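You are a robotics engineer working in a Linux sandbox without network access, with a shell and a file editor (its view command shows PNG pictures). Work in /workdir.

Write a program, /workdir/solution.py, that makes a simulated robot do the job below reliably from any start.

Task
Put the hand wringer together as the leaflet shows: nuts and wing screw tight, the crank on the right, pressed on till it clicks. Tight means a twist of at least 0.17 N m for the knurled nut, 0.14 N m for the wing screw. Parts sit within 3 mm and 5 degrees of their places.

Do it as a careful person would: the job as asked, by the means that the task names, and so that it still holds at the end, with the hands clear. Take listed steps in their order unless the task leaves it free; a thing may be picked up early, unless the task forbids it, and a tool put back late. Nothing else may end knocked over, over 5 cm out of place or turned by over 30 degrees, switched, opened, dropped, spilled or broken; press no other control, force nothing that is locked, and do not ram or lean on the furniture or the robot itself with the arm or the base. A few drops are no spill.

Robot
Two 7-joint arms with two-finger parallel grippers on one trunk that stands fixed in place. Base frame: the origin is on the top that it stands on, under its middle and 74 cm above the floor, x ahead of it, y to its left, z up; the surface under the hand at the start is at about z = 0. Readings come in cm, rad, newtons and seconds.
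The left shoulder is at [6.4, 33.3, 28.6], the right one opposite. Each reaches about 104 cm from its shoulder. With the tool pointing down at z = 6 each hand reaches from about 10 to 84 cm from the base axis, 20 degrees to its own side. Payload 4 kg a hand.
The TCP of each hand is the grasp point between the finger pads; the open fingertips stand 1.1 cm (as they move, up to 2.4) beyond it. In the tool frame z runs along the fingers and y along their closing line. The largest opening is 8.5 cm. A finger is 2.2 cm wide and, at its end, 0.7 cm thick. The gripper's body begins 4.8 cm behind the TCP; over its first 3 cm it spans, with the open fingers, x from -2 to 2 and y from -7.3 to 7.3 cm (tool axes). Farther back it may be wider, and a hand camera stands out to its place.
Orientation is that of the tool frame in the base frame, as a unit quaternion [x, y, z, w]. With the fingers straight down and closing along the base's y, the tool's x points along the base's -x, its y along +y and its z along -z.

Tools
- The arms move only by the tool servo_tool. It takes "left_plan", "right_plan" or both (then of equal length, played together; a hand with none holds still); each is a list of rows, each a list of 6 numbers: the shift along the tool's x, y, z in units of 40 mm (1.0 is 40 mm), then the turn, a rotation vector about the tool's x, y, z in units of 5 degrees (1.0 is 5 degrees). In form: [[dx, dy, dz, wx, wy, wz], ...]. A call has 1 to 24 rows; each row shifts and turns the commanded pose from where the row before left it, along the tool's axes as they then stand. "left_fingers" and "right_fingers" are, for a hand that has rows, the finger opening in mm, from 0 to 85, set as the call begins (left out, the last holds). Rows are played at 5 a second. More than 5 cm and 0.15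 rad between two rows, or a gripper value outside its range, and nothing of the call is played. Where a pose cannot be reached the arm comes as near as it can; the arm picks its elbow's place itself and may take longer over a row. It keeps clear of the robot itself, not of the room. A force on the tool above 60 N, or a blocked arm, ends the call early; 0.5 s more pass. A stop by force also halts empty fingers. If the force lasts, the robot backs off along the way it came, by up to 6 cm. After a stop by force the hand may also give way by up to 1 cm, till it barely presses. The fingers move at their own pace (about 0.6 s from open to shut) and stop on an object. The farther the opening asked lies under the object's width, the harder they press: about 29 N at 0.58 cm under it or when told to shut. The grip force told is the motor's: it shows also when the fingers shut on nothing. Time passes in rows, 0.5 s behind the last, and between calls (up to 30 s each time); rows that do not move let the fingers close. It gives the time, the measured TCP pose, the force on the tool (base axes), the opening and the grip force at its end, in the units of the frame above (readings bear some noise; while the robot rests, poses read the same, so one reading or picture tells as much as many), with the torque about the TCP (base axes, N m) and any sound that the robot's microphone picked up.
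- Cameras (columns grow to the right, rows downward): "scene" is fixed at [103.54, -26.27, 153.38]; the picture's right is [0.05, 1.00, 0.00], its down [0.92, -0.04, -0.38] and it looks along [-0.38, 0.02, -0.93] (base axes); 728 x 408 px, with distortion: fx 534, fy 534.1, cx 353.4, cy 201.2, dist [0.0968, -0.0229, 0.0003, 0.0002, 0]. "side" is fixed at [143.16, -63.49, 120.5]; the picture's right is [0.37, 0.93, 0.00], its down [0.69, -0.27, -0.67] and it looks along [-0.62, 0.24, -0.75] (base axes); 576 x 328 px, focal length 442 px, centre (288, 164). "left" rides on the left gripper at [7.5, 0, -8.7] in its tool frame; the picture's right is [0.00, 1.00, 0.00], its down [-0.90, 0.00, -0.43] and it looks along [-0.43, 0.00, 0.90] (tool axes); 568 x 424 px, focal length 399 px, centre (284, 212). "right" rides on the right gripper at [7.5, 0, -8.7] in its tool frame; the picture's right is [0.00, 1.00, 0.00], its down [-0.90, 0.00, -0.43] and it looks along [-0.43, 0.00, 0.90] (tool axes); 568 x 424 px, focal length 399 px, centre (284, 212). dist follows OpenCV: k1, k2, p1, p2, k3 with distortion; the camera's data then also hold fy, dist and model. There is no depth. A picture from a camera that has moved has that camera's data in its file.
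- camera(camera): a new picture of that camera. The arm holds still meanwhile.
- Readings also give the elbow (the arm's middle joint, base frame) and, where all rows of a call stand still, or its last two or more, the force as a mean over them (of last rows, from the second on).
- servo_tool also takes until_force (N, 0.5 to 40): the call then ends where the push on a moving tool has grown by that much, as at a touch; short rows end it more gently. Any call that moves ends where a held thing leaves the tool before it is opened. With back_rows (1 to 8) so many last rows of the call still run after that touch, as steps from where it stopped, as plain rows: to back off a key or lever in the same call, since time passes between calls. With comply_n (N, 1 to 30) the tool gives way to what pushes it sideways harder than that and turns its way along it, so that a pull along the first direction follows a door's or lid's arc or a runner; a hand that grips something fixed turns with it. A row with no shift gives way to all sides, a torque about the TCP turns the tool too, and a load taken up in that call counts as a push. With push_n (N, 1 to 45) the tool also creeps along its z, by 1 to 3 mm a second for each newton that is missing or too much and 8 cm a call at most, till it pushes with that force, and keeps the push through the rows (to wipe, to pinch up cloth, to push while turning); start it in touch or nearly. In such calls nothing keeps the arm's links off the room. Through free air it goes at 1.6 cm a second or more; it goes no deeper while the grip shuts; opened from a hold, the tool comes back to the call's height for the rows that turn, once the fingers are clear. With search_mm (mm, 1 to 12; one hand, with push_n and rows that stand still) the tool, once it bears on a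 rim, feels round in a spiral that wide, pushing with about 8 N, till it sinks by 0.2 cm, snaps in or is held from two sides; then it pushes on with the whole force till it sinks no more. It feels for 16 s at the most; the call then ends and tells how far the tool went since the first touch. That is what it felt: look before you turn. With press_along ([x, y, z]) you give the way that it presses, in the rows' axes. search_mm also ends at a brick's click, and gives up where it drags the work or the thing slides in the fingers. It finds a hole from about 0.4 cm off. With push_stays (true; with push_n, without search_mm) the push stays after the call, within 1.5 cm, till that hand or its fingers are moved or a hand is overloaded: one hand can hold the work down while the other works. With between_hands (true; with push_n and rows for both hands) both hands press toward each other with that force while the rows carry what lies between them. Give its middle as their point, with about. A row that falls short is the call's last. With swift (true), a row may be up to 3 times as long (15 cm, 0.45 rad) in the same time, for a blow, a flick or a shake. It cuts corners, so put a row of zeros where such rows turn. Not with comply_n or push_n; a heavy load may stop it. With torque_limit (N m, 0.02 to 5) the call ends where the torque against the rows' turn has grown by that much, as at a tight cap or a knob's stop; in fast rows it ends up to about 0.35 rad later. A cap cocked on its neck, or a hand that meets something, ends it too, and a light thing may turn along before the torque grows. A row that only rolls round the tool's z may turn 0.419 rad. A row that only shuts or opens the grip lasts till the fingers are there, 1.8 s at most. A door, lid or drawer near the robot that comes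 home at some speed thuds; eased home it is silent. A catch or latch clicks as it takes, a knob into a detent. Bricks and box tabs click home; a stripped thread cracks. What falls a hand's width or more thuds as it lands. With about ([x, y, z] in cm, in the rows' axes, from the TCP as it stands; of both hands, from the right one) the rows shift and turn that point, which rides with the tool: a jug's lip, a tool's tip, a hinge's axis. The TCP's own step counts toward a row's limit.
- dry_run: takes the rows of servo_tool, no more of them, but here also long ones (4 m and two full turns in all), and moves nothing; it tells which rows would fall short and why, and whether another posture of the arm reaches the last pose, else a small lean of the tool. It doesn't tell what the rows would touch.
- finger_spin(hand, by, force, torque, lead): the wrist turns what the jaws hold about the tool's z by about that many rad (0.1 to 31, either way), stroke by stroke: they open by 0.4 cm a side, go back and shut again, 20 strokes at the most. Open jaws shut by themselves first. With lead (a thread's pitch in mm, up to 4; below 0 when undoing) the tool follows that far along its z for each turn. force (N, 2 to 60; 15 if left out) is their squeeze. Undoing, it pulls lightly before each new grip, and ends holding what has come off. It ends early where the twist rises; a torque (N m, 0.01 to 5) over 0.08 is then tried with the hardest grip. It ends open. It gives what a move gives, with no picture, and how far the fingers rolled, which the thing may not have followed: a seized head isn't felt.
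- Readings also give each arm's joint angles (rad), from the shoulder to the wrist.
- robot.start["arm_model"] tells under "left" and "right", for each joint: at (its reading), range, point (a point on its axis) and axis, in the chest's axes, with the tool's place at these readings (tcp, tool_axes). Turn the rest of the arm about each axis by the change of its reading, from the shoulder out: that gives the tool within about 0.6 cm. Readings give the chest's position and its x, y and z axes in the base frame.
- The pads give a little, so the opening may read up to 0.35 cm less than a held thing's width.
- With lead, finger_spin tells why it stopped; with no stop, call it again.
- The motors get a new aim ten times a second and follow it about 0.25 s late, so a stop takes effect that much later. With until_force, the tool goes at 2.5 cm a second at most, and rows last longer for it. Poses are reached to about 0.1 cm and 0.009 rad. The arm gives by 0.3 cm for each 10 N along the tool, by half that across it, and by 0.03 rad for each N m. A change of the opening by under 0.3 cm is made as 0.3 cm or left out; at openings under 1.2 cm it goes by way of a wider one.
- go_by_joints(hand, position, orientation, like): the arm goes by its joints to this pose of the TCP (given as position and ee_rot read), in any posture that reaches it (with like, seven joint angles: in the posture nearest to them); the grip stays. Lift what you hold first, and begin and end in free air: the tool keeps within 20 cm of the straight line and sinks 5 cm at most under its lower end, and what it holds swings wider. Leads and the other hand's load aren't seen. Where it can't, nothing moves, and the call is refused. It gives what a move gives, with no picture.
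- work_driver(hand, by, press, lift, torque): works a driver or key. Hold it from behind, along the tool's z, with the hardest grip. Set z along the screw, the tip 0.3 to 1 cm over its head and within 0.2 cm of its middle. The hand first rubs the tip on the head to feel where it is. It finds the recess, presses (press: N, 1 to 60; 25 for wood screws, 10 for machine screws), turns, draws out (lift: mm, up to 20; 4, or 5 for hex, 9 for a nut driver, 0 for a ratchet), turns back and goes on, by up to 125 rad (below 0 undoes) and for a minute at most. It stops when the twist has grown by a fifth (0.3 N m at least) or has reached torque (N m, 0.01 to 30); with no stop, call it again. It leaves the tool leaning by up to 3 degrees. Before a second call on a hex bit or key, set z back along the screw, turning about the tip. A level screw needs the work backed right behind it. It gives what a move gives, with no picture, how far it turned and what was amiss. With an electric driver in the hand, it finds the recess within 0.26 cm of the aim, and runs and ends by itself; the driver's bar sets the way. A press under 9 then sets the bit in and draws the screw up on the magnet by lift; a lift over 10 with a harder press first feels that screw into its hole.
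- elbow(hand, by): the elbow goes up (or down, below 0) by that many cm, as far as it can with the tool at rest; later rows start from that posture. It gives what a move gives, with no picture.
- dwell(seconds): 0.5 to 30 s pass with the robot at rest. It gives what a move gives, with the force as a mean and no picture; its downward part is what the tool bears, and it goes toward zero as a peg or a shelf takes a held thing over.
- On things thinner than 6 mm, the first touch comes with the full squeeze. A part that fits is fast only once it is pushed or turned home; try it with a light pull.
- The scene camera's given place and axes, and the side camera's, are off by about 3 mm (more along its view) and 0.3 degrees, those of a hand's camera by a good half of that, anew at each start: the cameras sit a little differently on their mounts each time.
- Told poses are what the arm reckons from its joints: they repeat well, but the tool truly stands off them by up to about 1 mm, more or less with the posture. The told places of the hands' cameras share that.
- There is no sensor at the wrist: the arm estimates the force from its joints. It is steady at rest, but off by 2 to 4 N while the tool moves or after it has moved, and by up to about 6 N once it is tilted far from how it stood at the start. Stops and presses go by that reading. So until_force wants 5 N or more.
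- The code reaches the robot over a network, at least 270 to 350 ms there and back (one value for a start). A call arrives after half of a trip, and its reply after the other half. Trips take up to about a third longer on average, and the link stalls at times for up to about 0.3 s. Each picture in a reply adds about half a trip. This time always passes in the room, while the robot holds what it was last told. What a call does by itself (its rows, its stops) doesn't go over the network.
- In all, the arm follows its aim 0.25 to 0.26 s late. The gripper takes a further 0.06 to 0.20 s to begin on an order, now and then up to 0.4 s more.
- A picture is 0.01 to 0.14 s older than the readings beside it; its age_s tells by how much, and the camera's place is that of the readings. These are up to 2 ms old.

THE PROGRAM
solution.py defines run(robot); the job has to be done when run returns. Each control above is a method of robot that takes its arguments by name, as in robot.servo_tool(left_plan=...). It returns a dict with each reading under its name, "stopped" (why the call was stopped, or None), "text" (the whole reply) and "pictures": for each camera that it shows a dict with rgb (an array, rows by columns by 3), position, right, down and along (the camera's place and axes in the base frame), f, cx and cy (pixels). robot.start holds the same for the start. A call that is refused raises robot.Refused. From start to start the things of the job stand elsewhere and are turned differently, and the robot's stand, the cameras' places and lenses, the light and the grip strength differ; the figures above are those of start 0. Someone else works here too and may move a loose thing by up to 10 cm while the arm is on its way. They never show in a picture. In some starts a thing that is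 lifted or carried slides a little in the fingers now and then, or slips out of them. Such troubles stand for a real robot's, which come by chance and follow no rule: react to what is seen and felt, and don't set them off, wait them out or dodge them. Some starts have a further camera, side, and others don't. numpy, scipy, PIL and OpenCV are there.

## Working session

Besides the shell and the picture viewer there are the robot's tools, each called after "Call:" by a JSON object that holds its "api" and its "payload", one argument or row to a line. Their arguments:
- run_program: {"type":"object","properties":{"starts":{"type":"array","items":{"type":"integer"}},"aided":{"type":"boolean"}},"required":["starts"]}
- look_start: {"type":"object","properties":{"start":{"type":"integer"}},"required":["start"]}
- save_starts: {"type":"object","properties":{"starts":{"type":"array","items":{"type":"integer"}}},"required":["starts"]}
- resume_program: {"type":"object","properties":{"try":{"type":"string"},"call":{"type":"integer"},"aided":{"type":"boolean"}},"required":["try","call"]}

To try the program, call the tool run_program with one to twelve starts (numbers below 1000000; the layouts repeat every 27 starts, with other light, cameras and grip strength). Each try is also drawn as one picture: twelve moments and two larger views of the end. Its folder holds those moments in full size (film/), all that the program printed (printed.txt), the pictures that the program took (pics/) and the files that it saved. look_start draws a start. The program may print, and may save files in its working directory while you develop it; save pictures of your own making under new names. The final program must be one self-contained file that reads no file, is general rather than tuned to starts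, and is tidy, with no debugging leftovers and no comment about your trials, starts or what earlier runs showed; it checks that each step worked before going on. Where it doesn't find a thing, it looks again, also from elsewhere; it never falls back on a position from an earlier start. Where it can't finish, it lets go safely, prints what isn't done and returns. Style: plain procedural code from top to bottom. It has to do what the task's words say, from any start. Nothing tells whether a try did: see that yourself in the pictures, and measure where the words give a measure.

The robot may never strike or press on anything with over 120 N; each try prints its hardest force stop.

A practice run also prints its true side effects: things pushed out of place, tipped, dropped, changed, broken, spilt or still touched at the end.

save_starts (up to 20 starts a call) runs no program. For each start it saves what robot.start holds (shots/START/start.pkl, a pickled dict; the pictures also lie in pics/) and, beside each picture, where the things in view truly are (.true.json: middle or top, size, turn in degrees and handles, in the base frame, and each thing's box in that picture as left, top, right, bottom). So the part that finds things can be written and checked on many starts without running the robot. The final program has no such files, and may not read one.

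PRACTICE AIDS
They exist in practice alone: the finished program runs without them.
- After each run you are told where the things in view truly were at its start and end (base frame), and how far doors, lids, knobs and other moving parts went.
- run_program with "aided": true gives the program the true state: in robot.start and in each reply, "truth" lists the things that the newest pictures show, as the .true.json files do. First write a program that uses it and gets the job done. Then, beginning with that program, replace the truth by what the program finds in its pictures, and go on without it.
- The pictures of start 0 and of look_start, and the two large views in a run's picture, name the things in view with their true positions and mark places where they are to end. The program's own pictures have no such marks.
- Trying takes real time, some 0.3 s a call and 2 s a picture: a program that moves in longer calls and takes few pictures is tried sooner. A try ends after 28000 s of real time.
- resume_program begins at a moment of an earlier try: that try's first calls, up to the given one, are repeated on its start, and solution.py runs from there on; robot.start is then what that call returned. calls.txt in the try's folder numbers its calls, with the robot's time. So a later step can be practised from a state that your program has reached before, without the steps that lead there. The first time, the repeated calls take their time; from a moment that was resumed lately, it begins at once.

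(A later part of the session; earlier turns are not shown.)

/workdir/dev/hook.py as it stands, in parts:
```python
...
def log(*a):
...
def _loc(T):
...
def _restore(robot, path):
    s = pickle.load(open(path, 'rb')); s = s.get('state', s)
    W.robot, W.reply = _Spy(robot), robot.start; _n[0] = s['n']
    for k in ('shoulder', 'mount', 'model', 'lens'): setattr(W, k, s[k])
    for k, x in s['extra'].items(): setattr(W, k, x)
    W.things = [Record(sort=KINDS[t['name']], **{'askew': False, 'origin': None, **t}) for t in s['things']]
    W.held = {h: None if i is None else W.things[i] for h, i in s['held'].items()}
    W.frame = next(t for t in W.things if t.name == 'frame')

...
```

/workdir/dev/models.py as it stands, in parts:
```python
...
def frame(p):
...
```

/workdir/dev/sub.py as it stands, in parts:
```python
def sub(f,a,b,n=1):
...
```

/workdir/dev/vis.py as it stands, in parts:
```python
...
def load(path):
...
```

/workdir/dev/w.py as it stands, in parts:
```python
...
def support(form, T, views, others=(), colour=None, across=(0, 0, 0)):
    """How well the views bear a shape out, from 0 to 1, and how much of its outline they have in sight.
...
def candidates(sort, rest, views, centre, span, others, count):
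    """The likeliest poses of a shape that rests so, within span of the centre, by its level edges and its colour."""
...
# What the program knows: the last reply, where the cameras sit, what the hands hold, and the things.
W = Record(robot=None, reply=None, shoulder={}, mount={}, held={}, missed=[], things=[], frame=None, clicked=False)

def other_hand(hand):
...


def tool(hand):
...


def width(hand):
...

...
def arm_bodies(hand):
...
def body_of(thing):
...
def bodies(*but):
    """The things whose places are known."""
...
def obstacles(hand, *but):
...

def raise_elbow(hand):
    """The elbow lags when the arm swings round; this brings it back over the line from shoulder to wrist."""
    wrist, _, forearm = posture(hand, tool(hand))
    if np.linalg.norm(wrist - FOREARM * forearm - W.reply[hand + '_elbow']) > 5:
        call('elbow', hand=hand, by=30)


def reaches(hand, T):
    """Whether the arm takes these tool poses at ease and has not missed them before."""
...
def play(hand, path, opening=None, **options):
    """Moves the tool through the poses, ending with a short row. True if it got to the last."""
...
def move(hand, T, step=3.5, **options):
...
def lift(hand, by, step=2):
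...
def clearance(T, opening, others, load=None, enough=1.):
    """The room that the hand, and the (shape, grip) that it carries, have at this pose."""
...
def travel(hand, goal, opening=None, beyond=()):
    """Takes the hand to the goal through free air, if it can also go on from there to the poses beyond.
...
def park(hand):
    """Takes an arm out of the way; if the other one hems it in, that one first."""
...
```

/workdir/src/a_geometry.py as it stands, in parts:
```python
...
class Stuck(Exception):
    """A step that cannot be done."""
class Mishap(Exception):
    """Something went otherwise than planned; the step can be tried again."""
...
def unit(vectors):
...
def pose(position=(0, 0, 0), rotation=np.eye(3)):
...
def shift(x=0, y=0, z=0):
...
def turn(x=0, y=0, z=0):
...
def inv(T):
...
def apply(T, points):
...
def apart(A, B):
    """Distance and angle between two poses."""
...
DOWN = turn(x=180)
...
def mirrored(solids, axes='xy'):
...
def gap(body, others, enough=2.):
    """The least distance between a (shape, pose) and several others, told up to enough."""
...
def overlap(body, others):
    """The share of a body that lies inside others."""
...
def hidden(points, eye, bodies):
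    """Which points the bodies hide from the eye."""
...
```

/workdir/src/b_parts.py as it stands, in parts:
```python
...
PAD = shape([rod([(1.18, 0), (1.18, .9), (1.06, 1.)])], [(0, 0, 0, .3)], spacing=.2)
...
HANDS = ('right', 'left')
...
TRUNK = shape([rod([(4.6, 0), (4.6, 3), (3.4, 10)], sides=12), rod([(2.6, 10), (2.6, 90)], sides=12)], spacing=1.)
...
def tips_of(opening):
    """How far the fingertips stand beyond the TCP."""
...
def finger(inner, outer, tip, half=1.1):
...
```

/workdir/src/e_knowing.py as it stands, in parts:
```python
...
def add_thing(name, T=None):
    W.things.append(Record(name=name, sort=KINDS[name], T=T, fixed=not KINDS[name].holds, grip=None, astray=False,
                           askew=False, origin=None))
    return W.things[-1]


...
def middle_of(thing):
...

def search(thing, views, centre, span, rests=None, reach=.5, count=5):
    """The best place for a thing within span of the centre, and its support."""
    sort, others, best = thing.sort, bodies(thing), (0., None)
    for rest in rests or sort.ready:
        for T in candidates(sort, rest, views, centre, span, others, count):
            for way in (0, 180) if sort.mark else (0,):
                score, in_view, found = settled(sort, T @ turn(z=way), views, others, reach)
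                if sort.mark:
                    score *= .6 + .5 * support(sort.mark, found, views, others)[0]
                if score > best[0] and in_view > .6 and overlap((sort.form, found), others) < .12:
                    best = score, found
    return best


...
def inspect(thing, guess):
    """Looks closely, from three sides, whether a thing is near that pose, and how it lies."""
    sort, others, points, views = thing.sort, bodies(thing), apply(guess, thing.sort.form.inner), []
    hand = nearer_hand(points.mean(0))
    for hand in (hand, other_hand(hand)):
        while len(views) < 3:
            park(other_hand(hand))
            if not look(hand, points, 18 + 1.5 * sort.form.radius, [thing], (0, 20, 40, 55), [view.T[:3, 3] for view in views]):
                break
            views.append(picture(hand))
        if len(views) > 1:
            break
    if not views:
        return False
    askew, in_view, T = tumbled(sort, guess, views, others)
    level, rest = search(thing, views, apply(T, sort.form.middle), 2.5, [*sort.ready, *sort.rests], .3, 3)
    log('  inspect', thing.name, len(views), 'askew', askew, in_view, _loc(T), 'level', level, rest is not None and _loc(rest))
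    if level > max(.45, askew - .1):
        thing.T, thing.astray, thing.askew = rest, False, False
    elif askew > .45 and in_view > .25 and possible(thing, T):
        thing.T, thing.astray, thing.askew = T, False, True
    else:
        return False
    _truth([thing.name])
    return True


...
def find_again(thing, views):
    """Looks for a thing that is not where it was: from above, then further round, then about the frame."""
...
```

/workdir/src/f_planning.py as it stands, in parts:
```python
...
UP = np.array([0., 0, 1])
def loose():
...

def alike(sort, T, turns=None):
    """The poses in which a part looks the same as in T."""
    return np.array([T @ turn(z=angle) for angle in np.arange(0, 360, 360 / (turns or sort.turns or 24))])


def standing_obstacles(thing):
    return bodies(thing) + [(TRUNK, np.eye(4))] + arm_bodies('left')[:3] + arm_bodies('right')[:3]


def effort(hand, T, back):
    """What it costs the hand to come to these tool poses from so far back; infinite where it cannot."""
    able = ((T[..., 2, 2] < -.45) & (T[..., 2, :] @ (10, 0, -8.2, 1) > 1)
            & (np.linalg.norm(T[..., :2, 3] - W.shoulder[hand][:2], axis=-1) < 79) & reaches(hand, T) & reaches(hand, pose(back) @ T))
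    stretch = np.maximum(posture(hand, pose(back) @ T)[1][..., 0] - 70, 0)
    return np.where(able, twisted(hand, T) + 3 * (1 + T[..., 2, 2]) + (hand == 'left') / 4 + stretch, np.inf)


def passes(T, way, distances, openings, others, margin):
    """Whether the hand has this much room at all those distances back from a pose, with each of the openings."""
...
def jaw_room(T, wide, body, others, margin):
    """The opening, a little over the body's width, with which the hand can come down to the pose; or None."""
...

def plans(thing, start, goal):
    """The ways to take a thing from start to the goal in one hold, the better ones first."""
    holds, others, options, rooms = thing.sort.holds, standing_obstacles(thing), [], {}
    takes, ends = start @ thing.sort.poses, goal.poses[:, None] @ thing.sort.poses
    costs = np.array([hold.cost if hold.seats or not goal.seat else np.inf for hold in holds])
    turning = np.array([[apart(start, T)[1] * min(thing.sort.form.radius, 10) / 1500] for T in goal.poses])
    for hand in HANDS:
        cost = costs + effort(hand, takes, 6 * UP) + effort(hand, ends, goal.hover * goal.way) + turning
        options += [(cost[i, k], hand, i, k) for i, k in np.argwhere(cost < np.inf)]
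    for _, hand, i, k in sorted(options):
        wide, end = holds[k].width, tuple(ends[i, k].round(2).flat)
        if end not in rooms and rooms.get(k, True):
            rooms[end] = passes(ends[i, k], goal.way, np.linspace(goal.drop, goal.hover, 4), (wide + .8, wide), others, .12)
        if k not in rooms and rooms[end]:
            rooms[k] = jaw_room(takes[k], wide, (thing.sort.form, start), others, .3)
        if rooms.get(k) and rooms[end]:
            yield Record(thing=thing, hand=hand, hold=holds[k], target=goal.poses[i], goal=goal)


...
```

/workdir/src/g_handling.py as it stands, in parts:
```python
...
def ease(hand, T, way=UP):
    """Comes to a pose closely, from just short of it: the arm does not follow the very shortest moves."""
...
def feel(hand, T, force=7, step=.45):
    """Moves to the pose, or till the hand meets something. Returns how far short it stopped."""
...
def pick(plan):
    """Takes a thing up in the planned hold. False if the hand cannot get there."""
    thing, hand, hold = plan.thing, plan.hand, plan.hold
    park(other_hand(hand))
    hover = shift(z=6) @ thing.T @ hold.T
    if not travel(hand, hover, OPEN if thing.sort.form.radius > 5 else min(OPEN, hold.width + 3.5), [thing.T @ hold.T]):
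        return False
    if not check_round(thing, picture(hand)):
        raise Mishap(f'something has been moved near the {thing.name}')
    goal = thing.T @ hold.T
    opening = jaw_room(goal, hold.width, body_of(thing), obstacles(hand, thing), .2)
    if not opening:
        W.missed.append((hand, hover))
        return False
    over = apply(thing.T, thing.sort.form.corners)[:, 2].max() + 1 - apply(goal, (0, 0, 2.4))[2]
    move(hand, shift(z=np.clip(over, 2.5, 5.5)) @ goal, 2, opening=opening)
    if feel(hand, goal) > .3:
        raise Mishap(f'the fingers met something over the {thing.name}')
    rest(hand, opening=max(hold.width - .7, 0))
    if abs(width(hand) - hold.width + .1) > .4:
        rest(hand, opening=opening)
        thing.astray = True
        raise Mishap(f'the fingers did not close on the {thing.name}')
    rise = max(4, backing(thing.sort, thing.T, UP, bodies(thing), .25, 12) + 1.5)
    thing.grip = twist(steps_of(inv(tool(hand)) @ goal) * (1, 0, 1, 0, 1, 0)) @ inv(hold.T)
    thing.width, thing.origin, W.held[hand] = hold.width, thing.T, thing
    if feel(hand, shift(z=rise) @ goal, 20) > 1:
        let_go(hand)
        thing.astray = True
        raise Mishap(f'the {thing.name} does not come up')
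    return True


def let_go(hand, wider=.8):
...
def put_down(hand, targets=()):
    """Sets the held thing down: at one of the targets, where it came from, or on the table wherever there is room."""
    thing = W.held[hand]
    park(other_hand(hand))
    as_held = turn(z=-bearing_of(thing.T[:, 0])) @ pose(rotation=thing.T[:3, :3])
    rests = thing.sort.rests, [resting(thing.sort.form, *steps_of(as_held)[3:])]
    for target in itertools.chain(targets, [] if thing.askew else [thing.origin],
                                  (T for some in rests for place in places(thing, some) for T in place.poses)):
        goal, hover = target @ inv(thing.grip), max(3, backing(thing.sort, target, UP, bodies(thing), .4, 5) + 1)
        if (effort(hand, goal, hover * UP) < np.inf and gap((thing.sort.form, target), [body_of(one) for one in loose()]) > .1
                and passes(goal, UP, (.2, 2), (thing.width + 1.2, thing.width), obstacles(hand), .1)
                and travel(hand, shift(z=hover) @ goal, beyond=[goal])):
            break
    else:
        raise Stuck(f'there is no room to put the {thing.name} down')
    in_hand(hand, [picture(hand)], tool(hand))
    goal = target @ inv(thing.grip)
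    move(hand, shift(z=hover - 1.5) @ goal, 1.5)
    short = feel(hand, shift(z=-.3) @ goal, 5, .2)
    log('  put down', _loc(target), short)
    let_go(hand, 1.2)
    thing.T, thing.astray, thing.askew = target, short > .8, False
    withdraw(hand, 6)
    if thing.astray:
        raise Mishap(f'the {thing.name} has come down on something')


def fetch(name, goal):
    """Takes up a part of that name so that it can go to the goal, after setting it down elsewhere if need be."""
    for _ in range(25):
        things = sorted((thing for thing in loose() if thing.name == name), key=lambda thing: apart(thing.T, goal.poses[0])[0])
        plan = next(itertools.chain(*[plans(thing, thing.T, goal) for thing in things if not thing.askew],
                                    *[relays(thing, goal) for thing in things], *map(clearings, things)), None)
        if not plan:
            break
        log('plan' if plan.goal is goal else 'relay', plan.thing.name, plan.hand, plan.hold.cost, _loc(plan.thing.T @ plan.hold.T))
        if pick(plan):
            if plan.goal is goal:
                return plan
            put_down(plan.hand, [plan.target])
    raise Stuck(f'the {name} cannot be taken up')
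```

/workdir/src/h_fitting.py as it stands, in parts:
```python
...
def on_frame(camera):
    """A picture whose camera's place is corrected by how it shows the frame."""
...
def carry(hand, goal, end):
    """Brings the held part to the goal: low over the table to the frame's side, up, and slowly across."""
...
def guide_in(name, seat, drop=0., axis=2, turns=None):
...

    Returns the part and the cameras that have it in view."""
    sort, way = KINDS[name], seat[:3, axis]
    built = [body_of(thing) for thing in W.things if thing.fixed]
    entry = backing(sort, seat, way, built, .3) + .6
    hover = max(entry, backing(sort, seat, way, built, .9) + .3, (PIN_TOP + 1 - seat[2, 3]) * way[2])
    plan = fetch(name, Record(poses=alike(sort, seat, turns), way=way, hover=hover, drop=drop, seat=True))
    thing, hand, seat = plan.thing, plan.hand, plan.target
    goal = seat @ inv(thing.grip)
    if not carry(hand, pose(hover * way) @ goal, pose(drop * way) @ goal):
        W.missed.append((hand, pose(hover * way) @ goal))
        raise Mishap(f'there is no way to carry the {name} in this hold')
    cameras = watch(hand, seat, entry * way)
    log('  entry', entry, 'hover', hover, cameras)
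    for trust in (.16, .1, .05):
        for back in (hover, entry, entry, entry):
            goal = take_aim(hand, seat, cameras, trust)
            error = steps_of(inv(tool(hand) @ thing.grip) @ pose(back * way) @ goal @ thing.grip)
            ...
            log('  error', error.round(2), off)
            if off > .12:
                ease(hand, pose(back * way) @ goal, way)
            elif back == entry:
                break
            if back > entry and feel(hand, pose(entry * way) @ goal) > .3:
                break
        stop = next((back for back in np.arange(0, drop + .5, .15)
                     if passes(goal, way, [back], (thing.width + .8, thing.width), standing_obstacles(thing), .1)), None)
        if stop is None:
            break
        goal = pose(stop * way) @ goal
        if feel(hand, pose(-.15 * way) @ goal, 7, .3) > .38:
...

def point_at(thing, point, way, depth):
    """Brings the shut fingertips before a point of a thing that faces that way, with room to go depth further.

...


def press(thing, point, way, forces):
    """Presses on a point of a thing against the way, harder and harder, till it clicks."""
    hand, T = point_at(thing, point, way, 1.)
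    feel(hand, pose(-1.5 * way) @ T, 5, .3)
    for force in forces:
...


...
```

```bash
cd /workdir/dev && cat sub.py build.sh && cat > t_edit.py <<'EOF'
from sub import sub
sub('e', '''def search(thing, views, centre, span, rests=None, reach=.5, count=5):
    """The best place for a thing within span of the centre, and its support."""
    sort, others, best = thing.sort, bodies(thing), (0., None)
    for rest in rests or sort.ready:
        for T in candidates(sort, rest, views, centre, span, others, count):
            for way in (0, 180) if sort.mark else (0,):
                score, in_view, found = settled(sort, T @ turn(z=way), views, others, reach)
                if sort.mark:
                    score *= .6 + .5 * support(sort.mark, found, views, others)[0]
                if score > best[0] and in_view > .6 and overlap((sort.form, found), others) < .12:
                    best = score, found
    return best
''', '''def twins(sort, T):
    return [T, T @ sort.twin] if sort.mark else [T]


def marked(sort, T, views, others):
    """How much the views speak for a pose rather than its twin, from -0.5 to 0.5."""
    score, in_view = support(sort.mark, T, views, others) if sort.mark else (0, 0)
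    return score - .45 if in_view > .3 else 0.


def search(thing, views, centre, span, rests=None, reach=.5, count=5):
    """The best place for a thing within span of the centre: its support and its pose."""
    sort, others, found = thing.sort, bodies(thing), [(0., 0., None)]
    for rest in rests or sort.ready:
        for guess in candidates(sort, rest, views, centre, span, others, count):
            for score, in_view, T in (settled(sort, T, views, others, reach) for T in twins(sort, guess)):
                if in_view > .6 and overlap((sort.form, T), others) < .12:
                    found.append((score * (1 + marked(sort, T, views, others)), score, T))
    return max(found, key=lambda one: one[0])[1:]
''')
sub('e', '''        thing.T, thing.astray, thing.askew = T, False, True
''', '''        thing.T = max(twins(sort, T), key=lambda T: marked(sort, T, views, others))
        thing.astray, thing.askew = False, True
''')
s = open('../src/f_planning.py').read()
a = s.index('def alike'); b = s.index('def effort')
s = s[:a] + '''def alike(sort, T, turns=None):
    """The poses in which a part looks the same as in T."""
    sides = [T] if sort.twin is None or sort.mark else [T, T @ sort.twin]
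    return np.array([side @ turn(z=angle) for side in sides for angle in np.arange(0, 360, 360 / (turns or sort.turns or 24))])


def standing_obstacles(*but):
    return bodies(*but) + [(TRUNK, np.eye(4))] + arm_bodies('left')[:3] + arm_bodies('right')[:3]


''' + s[b:]
a = s.index('def plans')
s = s[:a] + '''def plans(thing, start, goal, rooms):
    """The ways to take a thing from start to the goal in one hold, the better ones first.

    rooms keeps, for the holds that have been tried, whether the jaws have room at the start."""
    holds, others, options, clear = thing.sort.holds, standing_obstacles(thing), [], {}
    costs = [hold.cost if (hold.seats or not goal.seat) and rooms.get(k, True) else np.inf for k, hold in enumerate(holds)]
    turning = np.array([[apart(start, T)[1] * min(thing.sort.form.radius, 10) / 1500] for T in goal.poses])
    for hand in HANDS:
        cost = costs + effort(hand, start @ thing.sort.poses, 6 * UP)
        some = np.flatnonzero(cost < np.inf)
        cost = cost[some] + effort(hand, goal.poses[:, None] @ thing.sort.poses[some], goal.hover * goal.way) + turning
        options += [(cost[i, j], hand, i, some[j]) for i, j in np.argwhere(cost < np.inf)]
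    for _, hand, i, k in sorted(options):
        wide, end = holds[k].width, goal.poses[i] @ holds[k].T
        key = tuple(end.round(2).flat)
        if key not in clear and rooms.get(k, True):
            clear[key] = passes(end, goal.way, np.linspace(goal.drop, goal.hover, 4), (wide + .8, wide), others, .12)
        if k not in rooms and clear[key]:
            rooms[k] = jaw_room(start @ holds[k].T, wide, (thing.sort.form, start), others, .3)
        if rooms.get(k) and clear[key]:
            yield Record(thing=thing, hand=hand, hold=holds[k], target=goal.poses[i], goal=goal)


def on_table(form, T):
    return apply(inv(W.frame.T) @ T, form.corners)[:, 1].min() > -24


def places(thing, rests):
    """Goals on the table for a thing that rests so: near it, with room round them, and if may be in reach of both hands."""
    sort, others, chosen = thing.sort, standing_obstacles(thing), []

    def cost(spot):
        stretch = sum(max(abs(np.linalg.norm((spot[:3, 3] - W.shoulder[hand])[:2]) - 49.5) - 18.5, 0) for hand in HANDS)
        brink = max(-12 - apply(inv(W.frame.T), spot[:3, 3])[1], 0)
        return apart(spot, thing.T)[0] / 15 - gap((PAD, spot), others, 7) + (stretch + brink) / 5

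    for spot in sorted((W.frame.T @ shift(x, y) for x in range(-40, 44, 3) for y in range(-18, 19, 3)), key=cost):
        if len(chosen) < 6 and all(apart(spot, one)[0] > 8 for one in chosen):
            poses = [spot @ turn(z=yaw) @ shift(*-apply(rest, sort.form.middle)[:2]) @ rest for rest in rests
                     for yaw in range(0, 360 // (sort.turns or 8) if abs(rest[2, 2]) > .99 else 360, 45)]
            poses = [T for T in poses if on_table(sort.form, T) and gap((sort.form, T), others, 1.5) >= 1.5]
            chosen += [spot] * bool(poses)
            yield from (Record(poses=alike(sort, T), way=UP, hover=3., drop=0., seat=False) for T in poses)


def relays(thing, goal):
    """The first of several holds that bring a thing to the goal: it is set upright, or before that on its side."""
    goals, rooms = [goal], {}
    for rests in (thing.sort.rests[:1], thing.sort.rests[1:]):
        useful = (place for place in places(thing, rests) if any(any(plans(thing, place.poses[0], one, {})) for one in goals))
        layer = []
        for place in itertools.islice(useful, 10):
            layer.append(place)
            yield from plans(thing, thing.T, place, rooms)
        goals = layer or goals


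def rescues(thing, *but):
    """Any holds that lift a thing out of where it lies, whatever they are good for after that."""
    form, others, holds = thing.sort.form, standing_obstacles(thing, *but), []
    built = [body_of(one) for one in W.things if one.fixed]
    if min(gap((form, shift(z=up) @ thing.T), built) for up in (1.5, 3, 5, 8)) < -.3:
        return
    for (wide, place, way), side in itertools.product(thing.sort.pinches, (1, -1)):
        closing = side * thing.T[:3, :3] @ way
        if abs(closing[2]) < .5:
            across = unit(np.cross(UP, closing))
            T = inv(thing.T) @ pose(apply(thing.T, place), np.c_[across, closing, np.cross(across, closing)])
            holds += [Record(width=wide, T=T @ turn(y=lean) @ shift(slide, 0, bite - tips_of(wide)),
                             cost=np.linalg.norm(place - form.middle) / 3 + abs(lean) / 30 + abs(slide) - 3 * bite)
                      for lean in range(-60, 61, 15) for slide in (0, .7, -.7) for bite in (.7, .4, .15)]
    poses = thing.T @ np.reshape([hold.T for hold in holds], (-1, 4, 4))
    options = sorted((cost + holds[k].cost, hand, k) for hand in HANDS
                     for k, cost in enumerate(effort(hand, poses, 6 * UP)) if cost < np.inf)
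    for margin, (_, hand, k) in itertools.product((.3, .1), options):
        if reaches(hand, shift(z=6) @ poses[k]) and jaw_room(poses[k], holds[k].width, body_of(thing), others, margin):
            yield Record(thing=thing, hand=hand, hold=holds[k])
'''
open('../src/f_planning.py', 'w').write(s)

sub('g', '''    opening = jaw_room(goal, hold.width, body_of(thing), obstacles(hand, thing), .2)
    if not opening:
        W.missed.append((hand, hover))
        return False
''', '''    rooms = (jaw_room(goal, hold.width, body_of(thing), obstacles(hand, thing), margin) for margin in (.2, .05))
    opening = next(filter(None, rooms), None)
    W.missed.append((hand, hover))
    if not opening:
        return False
''')
sub('g', '''    thing.width, thing.origin, W.held[hand] = hold.width, thing.T, thing
''', '''    thing.width, thing.origins, W.held[hand] = hold.width, [] if thing.askew else [thing.T], thing
''')
sub('g', '''        raise Mishap(f'the {thing.name} does not come up')
    return True
''', '''        raise Mishap(f'the {thing.name} does not come up')
    W.missed.pop()
    return True
''')
sub('g', '''    for target in itertools.chain(targets, [] if thing.askew else [thing.origin],
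                                  (T for some in rests for place in places(thing, some) for T in place.poses)):
''', '''    anywhere = (T for some in rests for place in places(thing, some) for T in place.poses)
    for target in itertools.chain(targets, thing.origins, anywhere):
''')
sub('e', 'askew=False, origin=None))', 'askew=False, origins=[]))')
s = open('../src/g_handling.py').read()
a = s.index('def fetch')
s = s[:a] + '''def point_at(thing, point, way, onward):
    """Brings the shut fingertips before a point of a thing that faces that way, with room to go onward from it.

    Returns the hand and the pose in which it touches the point; or None."""
    tips, options = np.concatenate(mirrored([finger(0, .68, tips_of(0))], 'y')), []
    for side, lean, angle in itertools.product(range(0, 360, 15), (15, 30, 45, 60), (0, 180)):
        T = turn(z=side) @ turn(y=lean) @ turn(z=angle) @ DOWN
        if T[:3, 2] @ way < -.6:
            depths = apply(T, tips) @ way
            T = pose(point - apply(T, tips)[depths < depths.min() + .05].mean(0)) @ T
            options += [(effort(hand, T, 2 * way) + 4 * abs(T[:3, 1] @ way), hand, T) for hand in HANDS]
    others = standing_obstacles(thing)
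    for cost, hand, T in sorted(options, key=lambda option: option[0]):
        if cost < np.inf and passes(T, way, (0, 2), [0], others, .1) and passes(T, onward, (.5, 1), [0], others, .1):
            park(other_hand(hand))
            if travel(hand, pose(2 * way) @ T, 0, [T]):
                T = inv(on_frame(hand).offset) @ T
                ease(hand, pose(1.5 * way) @ T, way)
                return hand, T
    return None


def drag(thing):
    """Draws a thing toward more room, with the shut fingertips on top of it. False if no hand gets to it."""
    form, others = thing.sort.form, bodies(thing)
    ways = [turn(z=angle)[:3, 0] * 3.5 for angle in range(0, 360, 15)]
    rooms = [[gap((form, pose(share * way + .3 * UP) @ thing.T), others, 4) for share in (.3, .6, 1)] for way in ways]
    scores = [sum(room) + 5 * min(*room, 0) + W.chance.uniform() for room in rooms]
    inner = sorted(apply(thing.T, form.inner), key=lambda point: np.linalg.norm((point - middle_of(thing))[:2]))
    for point, k in itertools.product(inner[:60:12], np.argsort(scores)[:-4:-1]):
        ray = np.linspace(point + 12 * UP, point, 240)
        top = ray[1:][~hidden(ray[1:], ray[0], [body_of(thing)])][-1]
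        touch = on_table(form, pose(ways[k]) @ thing.T) and point_at(thing, top, UP, ways[k])
        if touch:
            hand, T = touch
            feel(hand, shift(z=-.8) @ T, 5, .3)
            move(hand, pose(ways[k]) @ tool(hand), .4, push_n=6, press_along=(-tool(hand)[2, :3]).tolist())
            lift(hand, 5)
            thing.T = pose(ways[k]) @ thing.T
            return True
    return False


def dislodge(thing):
    """Makes room round a thing that the hand cannot take as it lies: lifts it out, or else a neighbour, or drags it."""
    neighbours = (one for one in loose() if one is not thing and gap(body_of(thing), [body_of(one)], 5) < 5
                  and any(rescues(thing, one)))
    holds = itertools.chain(rescues(thing), itertools.chain.from_iterable(map(rescues, neighbours)))
    plan = next(filter(pick, itertools.islice(holds, 6)), None)
    if plan:
        log('rescue', plan.thing.name, plan.hand, plan.hold.width, plan.hold.cost)
        thing, thing.origins = plan.thing, []
        put_down(plan.hand)
    elif not drag(thing):
        return False
    if not inspect(thing, thing.T):
        find_again(thing, [])
    return True


def fetch(name, goal):
    """Takes up a part of that name so that it can go to the goal, after setting it down elsewhere if need be."""
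    setbacks = 0
    while setbacks < 25:
        things = sorted((thing for thing in loose() if thing.name == name), key=lambda thing: apart(thing.T, goal.poses[0])[0])
        plan = next(itertools.chain(*[plans(thing, thing.T, goal, {}) for thing in things if not thing.askew],
                                    *[relays(thing, goal) for thing in things]), None)
        setbacks += 1 if plan else 5
        log('none' if not plan else 'plan' if plan.goal is goal else 'relay', name, *([plan.hand, plan.hold.cost, _loc(plan.thing.T @ plan.hold.T)] if plan else []))
        if not plan and not any(map(dislodge, things)):
            break
        if plan and pick(plan):
            if plan.goal is goal:
                return plan
            put_down(plan.hand, [plan.target])
    W.missed = []
    for thing in things:
        thing.astray = True
    raise Mishap(f'the {name} cannot be taken up')
'''
s = s.replace("        thing, thing.origins = plan.thing, []\n", "        thing = plan.thing\n        thing.origins = []\n")
open('../src/g_handling.py', 'w').write(s)

s = open('../src/h_fitting.py').read()
a = s.index('def point_at'); b = s.index('def press(')
s = s[:a] + s[b:]
open('../src/h_fitting.py', 'w').write(s)
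sub('h', '''    hand, T = point_at(thing, point, way, 1.)
''', '''    touch = point_at(thing, point, way, -way)
    if not touch:
        raise Stuck(f'the {thing.name} cannot be reached for pressing')
    hand, T = touch
''')
sub('h', '''                     if passes(goal, way, [back], (thing.width + .8, thing.width), standing_obstacles(thing), .1)), None)
''', '''                     if passes(seat @ inv(thing.grip), way, [back], (thing.width + .8, thing.width), others, .1)), None)
''')
sub('h', '''    goal = seat @ inv(thing.grip)
    if not carry(''', '''    goal, others = seat @ inv(thing.grip), bodies(thing)
    if not carry(''')
sub('d', "frame=None, clicked=False)", "frame=None, clicked=False,\n           chance=np.random.default_rng(0))")
sub('d', '''    raise_elbow(hand)
    ways = itertools''', '''    if opening is not None and opening < width(hand) - 1 and clearance(tool(hand), opening, obstacles(hand)) > .5:
        play(hand, [tool(hand)] * 2, opening)
    raise_elbow(hand)
    ways = itertools''')
EOF
python3 t_edit.py && sed -i "s/'origin': None/'origins': []/" hook.py dv.py && grep -n "origin" dv.py hook.py fk*.py | head; cat > t_tmp.py <<'EOF'
import pickle, glob
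for d in sorted(glob.glob('/workdir/runs/026_start*')):
    out = []; last = {}
    for f in sorted(glob.glob(d + '/v*.pkl'), key=lambda f: int(f.split('/v')[-1][:-4])):
        r = pickle.load(open(f, 'rb'))['reply']
        for h in ('left', 'right'):
            q = r[h + '_joint angles']; neg = q[5] < 0
            if neg != last.get(h, False): out.append((f.split('/v')[-1][:-4], h[0], round(q[5], 2)))
            last[h] = neg
    print(d[-7:], out)
EOF
python3 t_tmp.py; tail -25 x_f.py
```

```text
def sub(f,a,b,n=1):
    f='/workdir/src/'+[x for x in __import__('os').listdir('/workdir/src') if x.startswith(f+'_')][0]
    s=open(f).read(); assert s.count(a)>=1,(f,a); assert n==0 or s.count(a)==n,(f,a,s.count(a)); open(f,'w').write(s.replace(a,b))
#!/bin/bash
cd /workdir
cat src/[a-z]_*.py > dev/w.py
if [ "$1" = final ]; then cp dev/w.py solution.py; else cat dev/w.py dev/hook.py ${1:+dev/$1.py} > solution.py; fi
dv.py:29:    W.things=[w.Record(sort=w.KINDS[t['name']],**{'askew':False,'origin':None,'astray':False,**t}) for t in s['things']]
dv.py:48:    W.things=[w.Record(sort=w.KINDS[t['name']],**{'askew':False,'origin':None,'astray':False,**t}) for t in s['things']]
hook.py:57:    W.things = [Record(sort=KINDS[t['name']], **{'askew': False, 'origins': [], **t}) for t in s['things']]
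start13 []
start15 [('302', 'l', -0.06), ('320', 'l', 0.79)]
start16 []
start17 [('316', 'l', -0.28)]
start18 []
start19 []
start21 [('095', 'l', -0.02)]
start22 []
def run(robot):
    import traceback
    try:
        begin(robot); survey()
        def where(name):
            picture('scene')
            for t in W.reply['truth']:
                if t['name']==name: log('AT',name,apply(inv(W.frame.T),t['centre']).round(2),t['tilt'],t['yaw'])
        for name,point,way,force in (('pressure bar',(2,0,.9),(0,2,0),6),('feed board',(0,0,1.1),(-3,0,0),6),('top bar',(3,0,1.15),(-3,0,0),10),('drip pan',(0,0,.2),(3,0,0),4)):
            thing=named(name); where(name)
            hand,T=point_at(thing,apply(thing.T,point),UP,.3)
            feel(hand,pose(-.6*UP)@T,5,.3)
            path=straight(tool(hand),pose(W.frame.T[:3,:3]@way)@tool(hand),.4)
            call('servo_tool',**{hand+'_plan':rows_of(tool(hand),path)},push_n=force,press_along=(-UP@tool(hand)[:3,:3]).tolist())
            lift(hand,5); park(hand); where(name)
        hand='left'
        goal=from_polar(hand,PARKED[hand]); park(hand); log('Q',W.reply['left_joint angles'])
        for like,T in (([.2,.1,.1,1.5,-3,-1.5,3],goal@turn(z=-25)@turn(x=20)),([.2,.1,.1,1.5,-3,-1.5,-3],goal@turn(z=25)@turn(x=-20))):
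            try:
                call('go_by_joints',hand=hand,position=T[:3,3].tolist(),like=like,orientation=Rotation.from_matrix(T[:3,:3]).as_quat().tolist())
                log('Q',W.reply['left_joint angles'])
                unfold(hand); log('Q',W.reply['left_joint angles'])
            except robot.Refused as e: log('refused',e)
    except Exception as e:
        log('CRASH', ''.join(traceback.format_exc().splitlines(True)[-9:]))grep: fk*.py: No such file or directory
```

```bash
cd /workdir && cat dev/lg.sh dev/ls.sh; for s in 15 13; do awk '/^===== 17/{f=1} f' runs/026_start$s/log.txt | grep -v "elbow\|dry\|on frame" | cut -c1-230 | head -48; echo; done
```

```text
#!/bin/bash
# lg.sh RUNPREFIX FROM_STEP [TO_STEP] : compact log;  V=1 shows servo calls
f=/workdir/runs/$1/log.txt
awk -v a="$2" -v b="${3:-99}" '/===== /{s=($2=="end")?$3:$2} s>=a && s<=b && s!=""' $f | { if [ -z "$V" ]; then grep -vE '^(p[0-9]+)*#[0-9]+ [0-9.]+ servo_tool.* g[0-9.]+ $'; else cat; fi; } | sed -E "s/servo_tool //; s/'//g; s/_plan//; s/; the commanded pose now.*//; s/the force on the tool changed by as much as was asked/FORCE/; s/ +/ /g; s/\[ /[/g" | cut -c1-${C:-200}
#!/bin/bash
# ls.sh RUN FROM TO : short summary
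/workdir/dev/lg.sh $1 $2 ${3:-99} | grep -v "on frame\|check\|^ entry\|until_force.*stopped in row [0-9]* (.....\? hand): FORCE" | sed -E 's/^(p[0-9]+)+//; s/ yaw.*//; s/pressure |knurled | block//; s/stops so far[^|]*//; s/hardest press[^|]*//' | awk '/TRUE/{t=$0; next} /in hand/{h=$0; if($4!=$5)print; next} / error/{e=e" "$NF; next} /stop /{print $0, "err" e, t; e=""; t=""; next} {print}' | sed -E 's/ +/ /g' | cut -c1-${K:-150}
===== 17 call 643 clock 1887.2 cpu 115 wall 2564
plan crank left 2.83 [ 28.59 -10.05   2.87] [-179.93   21.97   83.24]
#645 1891.3 servo_tool {'right_plan': 5} [-4.67 16.12 31.68] [-171.74   -2.76 -177.17] F[-0.1, 0.0, -1.6] w6.05 g0.0 
#646 1893.0 servo_tool {'right_plan': 4} [-6.56 22.64 42.01] [-179.93   -0.01 -175.26] F[0.2, -0.6, -2.2] w6.05 g0.2 
#648 1898.1 servo_tool {'left_plan': 19, 'left_fingers': 85.0} [ 28.6  -10.03   8.83] [-179.77   21.88   83.31] F[-1.0, 0.5, -1.3] w8.48 g0.1 
p649  check crank 0.9 0.97 [-0.09  0.03  0.    0.   -0.   -0.13]
#650 1900.3 servo_tool {'left_plan': 3, 'left_fingers': 19.8} [ 28.5  -10.08   5.36] [179.94  22.11  83.29] F[-0.6, 0.4, -0.2] w2.0 g0.1 
#651 1902.4 servo_tool {'left_plan': 6, 'until_force': 7} [ 28.41 -10.02   2.94] [179.94  22.11  83.29] F[-0.7, 1.1, 0.2] w2.0 g0.1 
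#652 1904.2 servo_tool {'left_plan': 3, 'left_fingers': 0.0} [ 28.42 -10.03   2.93] [179.94  22.11  83.29] F[-0.7, 1.0, 0.1] w0.65 g35.3 
#653 1907.0 servo_tool {'left_plan': 9, 'until_force': 20} [ 28.56 -10.11   6.87] [-179.99   21.97   83.31] F[-0.6, -0.2, -1.6] w0.65 g35.2 
#655 1911.3 servo_tool {'left_plan': 14} [ 20.02 -18.61   8.2 ] [-179.55  -52.36   89.52] F[-1.8, 0.8, -2.5] w0.65 g34.9 
#657 1914.7 servo_tool {'left_plan': 1} [ 20.09 -18.55   8.24] [179.74 -51.68  90.18] F[-0.4, 0.7, -3.0] w0.65 g35.1 
#658 1920.4 servo_tool {'left_plan': 24, 'until_force': 9} [20.1  -7.83  8.06] [179.61 -51.6   90.19] F[-1.3, 1.2, -3.6] w0.65 g35.8 
#659 1923.7 servo_tool {'left_plan': 12, 'until_force': 9} [20.06 -2.56  8.09] [179.61 -51.6   90.19] F[-1.3, 0.6, -2.9] w0.65 g34.3 
#661 1926.4 servo_tool {'right_plan': 5, 'right_fingers': 85.0} [-4.37 17.51 40.12] [ 175.72   -0.51 -157.03] F[-0.9, -0.7, -0.7] w8.53 g0.1 
#662 1928.3 servo_tool {'right_plan': 5, 'right_fingers': 85.0} [-1.35 13.12 38.25] [ 171.22   -0.09 -138.92] F[-0.8, -0.4, -1.2] w8.53 g0.0 
#663 1930.2 servo_tool {'right_plan': 5, 'right_fingers': 85.0} [ 2.33  9.52 36.39] [ 167.15    1.46 -120.96] F[1.2, -1.1, -0.2] w8.53 g0.1 
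#664 1934.9 servo_tool {'right_plan': 19, 'right_fingers': 85.0} [21.32  5.14 27.93] [153.56  19.49 -44.22] F[2.6, -0.2, 0.0] w8.53 g0.1 
#666 1939.9 servo_tool {'right_plan': 5, 'right_fingers': 85.0} [25.06  6.5  26.06] [152.84  25.05 -27.35] F[2.2, 0.1, 0.6] w8.53 g0.0 
#667 1941.9 servo_tool {'right_plan': 5, 'right_fingers': 85.0} [28.15  8.5  24.21] [152.1   31.34 -11.11] F[2.3, 0.3, 1.4] w8.53 g0.1 
#668 1943.7 servo_tool {'right_plan': 5, 'right_fingers': 85.0} [30.64 11.01 22.35] [153.63  37.88   5.58] F[1.3, 1.5, 0.4] w8.53 g0.2 
  entry 1.8 hover 2.1 ['left', 'right']
  in hand 2 0.72 0.72 [-0.06  0.04 -0.03]
  error [ 0.   -0.11  0.06  0.14 -0.12  0.12] 0.15
#672 1949.4 servo_tool {'left_plan': 3} [20.04 -2.5   8.13] [-179.61  -51.79   90.14] F[-1.3, 0.4, -3.0] w0.65 g34.6 
#673 1950.5 servo_tool {'left_plan': 1, 'until_force': 7} [19.74 -2.44  8.09] [179.52 -52.13  90.21] F[-1.9, 1.0, -2.4] w0.65 g34.9 
  in hand 2 0.75 0.75 [ 0.03 -0.04 -0.01]
  error [ 0.03 -0.01 -0.05 -0.32 -0.28  0.2 ] 0.1
#676 1954.3 servo_tool {'left_plan': 7, 'until_force': 7} [17.89 -2.54  8.12] [-179.87  -51.62   89.7 ] F[-2.4, 0.5, -4.6] w0.65 g35.2 
  stop 0.0 short -0.08 [-0.08 -0.05  0.  ]
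#677 1956.0 servo_tool {'left_plan': 3, 'left_fingers': 13.799999999999999} [17.85 -2.53  8.19] [-179.85  -51.46   89.76] F[-1.4, 0.8, -1.6] w1.4 g0.1 
#678 1958.2 servo_tool {'left_plan': 6} [17.88 -6.48 11.35] [-179.85  -51.46   89.76] F[-1.0, -0.7, -1.9] w1.4 g0.0 
#681 1966.1 servo_tool {'left_plan': 24} [ 33.73 -39.77  31.98] [ 170.11   -6.39 -168.6 ] F[-1.3, 1.2, -1.1] w1.4 g0.2 
#682 1968.6 servo_tool {'left_plan': 8} [ 41.72 -44.65  37.9 ] [-179.94   -0.25 -139.83] F[-1.8, 1.7, -1.1] w1.4 g0.0 
#684 1971.6 servo_tool {'right_plan': 5, 'right_fingers': 0.0} [30.1  13.26 33.58] [173.02  39.7   31.97] F[0.6, 0.7, -1.0] w0.0 g28.8 
#685 1973.3 servo_tool {'right_plan': 4, 'right_fingers': 0.0} [29.76 14.14 37.74] [179.11  39.77  42.  ] F[0.5, 1.9, -0.5] w0.0 g29.3 
#686 1975.2 servo_tool {'right_plan': 5, 'right_fingers': 0.0} [30.45 11.82 39.8 ] [168.5   39.94  30.15] F[0.1, -0.4, -0.4] w0.0 g28.7 
#687 1977.1 servo_tool {'right_plan': 5, 'right_fingers': 0.0} [31.49  9.79 40.06] [160.52  38.27  23.41] F[0.8, 0.8, -0.1] w0.0 g29.1 
#688 1979.0 servo_tool {'right_plan': 5, 'right_fingers': 0.0} [32.77 12.07 40.23] [166.69  26.41  24.87] F[-0.6, 0.0, 0.3] w0.0 g28.9 
#689 1980.9 servo_tool {'right_plan': 5, 'right_fingers': 0.0} [32.84 11.06 42.6 ] [167.41  19.67  14.45] F[0.5, -0.4, -1.1] w0.0 g29.0 
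#690 1982.8 servo_tool {'right_plan': 5, 'right_fingers': 0.0} [31.07  5.96 44.6 ] [168.94  18.02   0.8 ] F[-1.7, 0.2, 0.2] w0.0 g29.6 
#692 1989.7 servo_tool {'right_plan': 24, 'right_fingers': 0.0} [22.47  0.19 19.65] [-164.51   48.38    3.61] F[3.3, 2.1, -0.1] w0.0 g28.7 
#693 1991.5 servo_tool {'right_plan': 4, 'right_fingers': 0.0} [22.11  0.12 10.74] [179.89  45.33 -14.85] F[2.1, 1.6, 0.7] w0.0 g29.3 
#696 1996.0 servo_tool {'right_plan': 3} [21.51  0.11 10.65] [-179.95   44.78  -15.22] F[2.1, 1.4, 0.1] w0.0 g28.4 
#697 1998.1 servo_tool {'right_plan': 10, 'until_force': 5} [20.49  0.13 10.55] [-179.95   44.78  -15.22] F[2.5, 2.4, -0.1] w0.0 g29.4 stopped in row 6 (right hand): the force on the tool changed by as much as was asked; the comma
#698 1999.9 servo_tool {'right_plan': 7, 'until_force': 5} [19.94  0.1  10.72] [-179.97   45.32  -15.18] F[1.9, 3.2, 0.4] w0.0 g28.2 stopped in row 5 (right hand): the force on the tool changed by as much as was asked; the command
#699 2001.4 servo_tool {'right_plan': 5, 'until_force': 5} [19.93  0.09 10.67] [-179.97   45.32  -15.18] F[1.9, 1.6, 1.0] w0.0 g28.7 stopped in row 3 (right hand): the force on the tool changed by as much as was asked; the command
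#700 2004.3 servo_tool {'right_plan': 10, 'push_n': 15, 'press_along': [-0.6786726859910437, 0.26218090971410235, 0.6860499660164617]} [19.63  0.04 10.75] [179.98  44.53 -15.01] F[-9.3, 12.2, 2.9] w0.0 g28.8 heard: snap

===== 17 call 656 clock 1863.9 cpu 125 wall 2585
plan crank left 2.17 [31.05 -7.71  2.97] [ 179.93  -13.99 -113.66]
#658 1867.5 servo_tool {'right_plan': 5} [-4.6  16.1  31.38] [-171.51   -3.06 -176.79] F[1.3, 2.3, -0.7] w6.02 g0.1 
#659 1869.1 servo_tool {'right_plan': 4} [-6.58 22.57 42.07] [-179.84   -0.22 -174.74] F[1.1, 1.4, -1.0] w6.02 g0.1 
#661 1875.1 servo_tool {'left_plan': 24, 'left_fingers': 85.0} [30.93 -7.67  9.22] [ 179.67  -13.83 -114.5 ] F[-1.1, 0.1, -0.2] w8.51 g0.1 
#662 1876.1 servo_tool {'left_plan': 1, 'left_fingers': 85.0} [31.07 -7.72  8.97] [ 179.97  -14.15 -113.59] F[-1.5, -0.5, -0.8] w8.51 g0.2 
p664  check crank 0.91 0.98 [-0.02  0.08 -0.   -0.    0.    0.02]
#665 1880.4 servo_tool {'left_plan': 3, 'left_fingers': 19.8} [31.07 -7.75  5.43] [ 179.98  -14.15 -113.7 ] F[-0.6, 0.1, 0.0] w2.05 g0.0 
#666 1882.6 servo_tool {'left_plan': 6, 'until_force': 7} [30.98 -7.82  2.97] [ 179.73  -13.62 -113.69] F[0.5, -1.2, 0.7] w2.05 g0.1 
#667 1884.5 servo_tool {'left_plan': 3, 'left_fingers': 0.0} [30.98 -7.8   3.  ] [ 179.73  -13.62 -113.69] F[0.5, -1.3, 0.7] w0.64 g44.7 
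#668 1887.1 servo_tool {'left_plan': 9, 'until_force': 20} [31.01 -7.73  6.97] [ 179.89  -14.02 -113.69] F[-0.5, -0.6, -2.8] w0.64 g45.1 
#670 1891.6 servo_tool {'left_plan': 16} [24.99 -7.65  7.94] [-179.28   60.15  -89.33] F[-0.3, -0.5, -1.7] w0.64 g44.4 
#672 1894.6 servo_tool {'left_plan': 1} [25.03 -7.62  7.89] [179.52  60.57 -90.22] F[-0.1, -0.3, -2.2] w0.64 g45.0 
#673 1898.6 servo_tool {'left_plan': 16, 'until_force': 9} [20.12 -2.62  7.75] [-179.43   60.67  -89.73] F[-0.1, 0.5, -1.5] w0.64 g44.5 
#675 1901.2 servo_tool {'right_plan': 5, 'right_fingers': 85.0} [-4.4 17.4 40.1] [ 175.61   -0.51 -156.65] F[2.5, -1.0, 0.2] w8.51 g0.0 
#676 1903.0 servo_tool {'right_plan': 5, 'right_fingers': 85.0} [-1.31 12.95 38.35] [ 171.7    -0.27 -138.52] F[2.5, 1.7, -0.7] w8.51 g0.1 
#677 1904.8 servo_tool {'right_plan': 5, 'right_fingers': 85.0} [ 2.32  9.54 36.38] [ 166.84    1.62 -120.94] F[2.4, 0.1, -0.6] w8.51 g0.0 
#678 1909.4 servo_tool {'right_plan': 19, 'right_fingers': 85.0} [21.39  5.06 27.91] [153.58  19.48 -43.75] F[1.6, -1.8, -0.8] w8.51 g0.1 
#680 1912.9 servo_tool {'right_plan': 5, 'right_fingers': 85.0} [25.15  6.62 26.06] [152.63  25.05 -27.09] F[2.4, 0.6, -0.6] w8.51 g0.0 
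#681 1914.7 servo_tool {'right_plan': 5, 'right_fingers': 85.0} [28.1   8.48 24.18] [152.61  31.68 -10.97] F[1.1, 0.3, -0.4] w8.51 g0.0 
#683 1917.6 servo_tool {'right_plan': 5, 'right_fingers': 85.0} [30.59 11.04 22.45] [153.47  37.72   5.72] F[1.7, 0.1, -2.3] w8.51 g0.0 
  entry 1.8 hover 2.1 ['left', 'right']
  in hand 2 0.73 0.73 [-0.03  0.02 -0.01]
  error [-0.13 -0.13 -0.07 -0.4  -0.35  0.36] 0.21
#687 1922.4 servo_tool {'left_plan': 3} [19.96 -2.74  7.92] [179.61  60.   -90.15] F[-1.6, 0.4, -0.8] w0.64 g44.8 
#688 1923.4 servo_tool {'left_plan': 1, 'until_force': 7} [19.72 -2.68  7.96] [179.58  60.04 -90.7 ] F[-0.3, 1.2, -1.7] w0.64 g45.5 
  in hand 2 0.74 0.74 [ 0.03 -0.05  0.02]
  error [-0.03  0.    0.01  0.3  -0.13 -0.21] 0.05
#691 1926.6 servo_tool {'left_plan': 7, 'until_force': 7} [18.92 -2.62  7.87] [179.41  60.52 -90.83] F[-1.3, 1.5, -2.1] w0.64 g45.1 stopped in row 6 (left hand): the force on the tool changed by as much as was asked; the commanded
#692 1928.1 servo_tool {'left_plan': 4, 'until_force': 7} [18.89 -2.62  7.86] [179.89  60.43 -90.42] F[-0.7, 1.3, -1.4] w0.64 g44.6 stopped in row 3 (left hand): the force on the tool changed by as much as was asked; the commanded
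#693 1931.7 servo_tool {'left_plan': 3, 'push_n': 8, 'press_along': [0.003635921479076669, 0.9999831561872147, -0.00452409293166249], 'search_mm': 4} [17.13 -2.59  7.73] [179.19  60.02 -92.4 ] F[-1.8, 1.1, -0.1] w0.64 g44.8 the le
  stop 0.0 short -0.78 [-0.78  0.07 -0.23]
#694 1933.3 servo_tool {'left_plan': 3, 'left_fingers': 13.799999999999999} [17.13 -2.59  7.73] [179.19  60.02 -92.4 ] F[-1.0, 0.3, -0.4] w1.41 g0.1 
#695 1935.3 servo_tool {'left_plan': 6} [17.   -6.92 10.25] [179.12  59.93 -92.44] F[-0.7, -0.9, -1.3] w1.41 g0.1 
#698 1943.0 servo_tool {'left_plan': 24} [ 41.42 -44.8   38.02] [-179.93   -0.13 -139.9 ] F[-0.7, -1.1, -0.6] w1.41 g0.0 
#701 1947.8 servo_tool {'right_plan': 5, 'right_fingers': 0.0} [32.09  9.04 27.45] [171.24  34.64  28.55] F[1.9, -1.3, -2.2] w0.0 g36.9 
#702 1949.6 servo_tool {'right_plan': 5, 'right_fingers': 0.0} [32.45  7.53 31.83] [176.75  33.25  38.81] F[2.2, 0.5, -0.9] w0.0 g36.9 
#703 1951.4 servo_tool {'right_plan': 5, 'right_fingers': 0.0} [31.92 11.58 41.07] [179.2   33.36  43.01] F[2.1, 0.6, -0.7] w0.0 g37.0 
#704 1953.4 servo_tool {'right_plan': 5, 'right_fingers': 0.0} [30.24 10.26 38.99] [-179.57   30.62   37.31] F[1.8, -0.3, -0.5] w0.0 g36.8 
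#705 1955.2 servo_tool {'right_plan': 5, 'right_fingers': 0.0} [26.1   5.96 28.9 ] [-178.7    24.61   23.14] F[1.9, 0.2, -1.1] w0.0 g36.5 
#706 1958.8 servo_tool {'right_plan': 14, 'right_fingers': 0.0} [22.24 -0.   10.69] [179.6   45.3  -15.48] F[2.0, -0.4, -0.3] w0.0 g36.9 
#709 1962.1 servo_tool {'right_plan': 3} [21.67  0.06 10.7 ] [-179.72   45.28  -14.92] F[1.5, -1.4, -0.6] w0.0 g36.9 
#710 1964.6 servo_tool {'right_plan': 11, 'until_force': 5} [20.01  0.07 10.64] [179.98  44.81 -14.93] F[0.1, 1.4, 0.4] w0.0 g37.0 stopped in row 8 (right hand): the force on the tool changed by as much as was asked; the commanded
#711 1966.0 servo_tool {'right_plan': 5, 'until_force': 5} [19.98  0.07 10.65] [179.98  44.81 -14.93] F[0.2, 1.2, 0.1] w0.0 g37.0 stopped in row 3 (right hand): the force on the tool changed by as much as was asked; the commanded 
#712 1968.9 servo_tool {'right_plan': 10, 'push_n': 15, 'press_along': [-0.6854827303047739, 0.25730040847538765, 0.6811093350206792]} [19.66 -0.01 10.72] [-180.     44.36  -14.79] F[-12.7, 8.0, 2.4] w0.0 g37.2 heard: snap
#713 1970.5 servo_tool {'right_plan': 4} [21.28  0.21 10.55] [179.89  45.73 -14.87] F[2.1, -0.3, -0.6] w0.0 g36.6 
#716 1975.0 servo_tool {'right_plan': 9, 'right_fingers': 70.0} [21.23  0.04 10.66] [179.82  11.9   -0.17] F[2.8, 1.7, -1.4] w7.01 g0.1 
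#718 1976.9 servo_tool {'right_plan': 3} [20.99 -0.01  9.16] [-179.57   11.9    -0.22] F[2.3, 0.8, -1.4] w7.01 g0.0 
```

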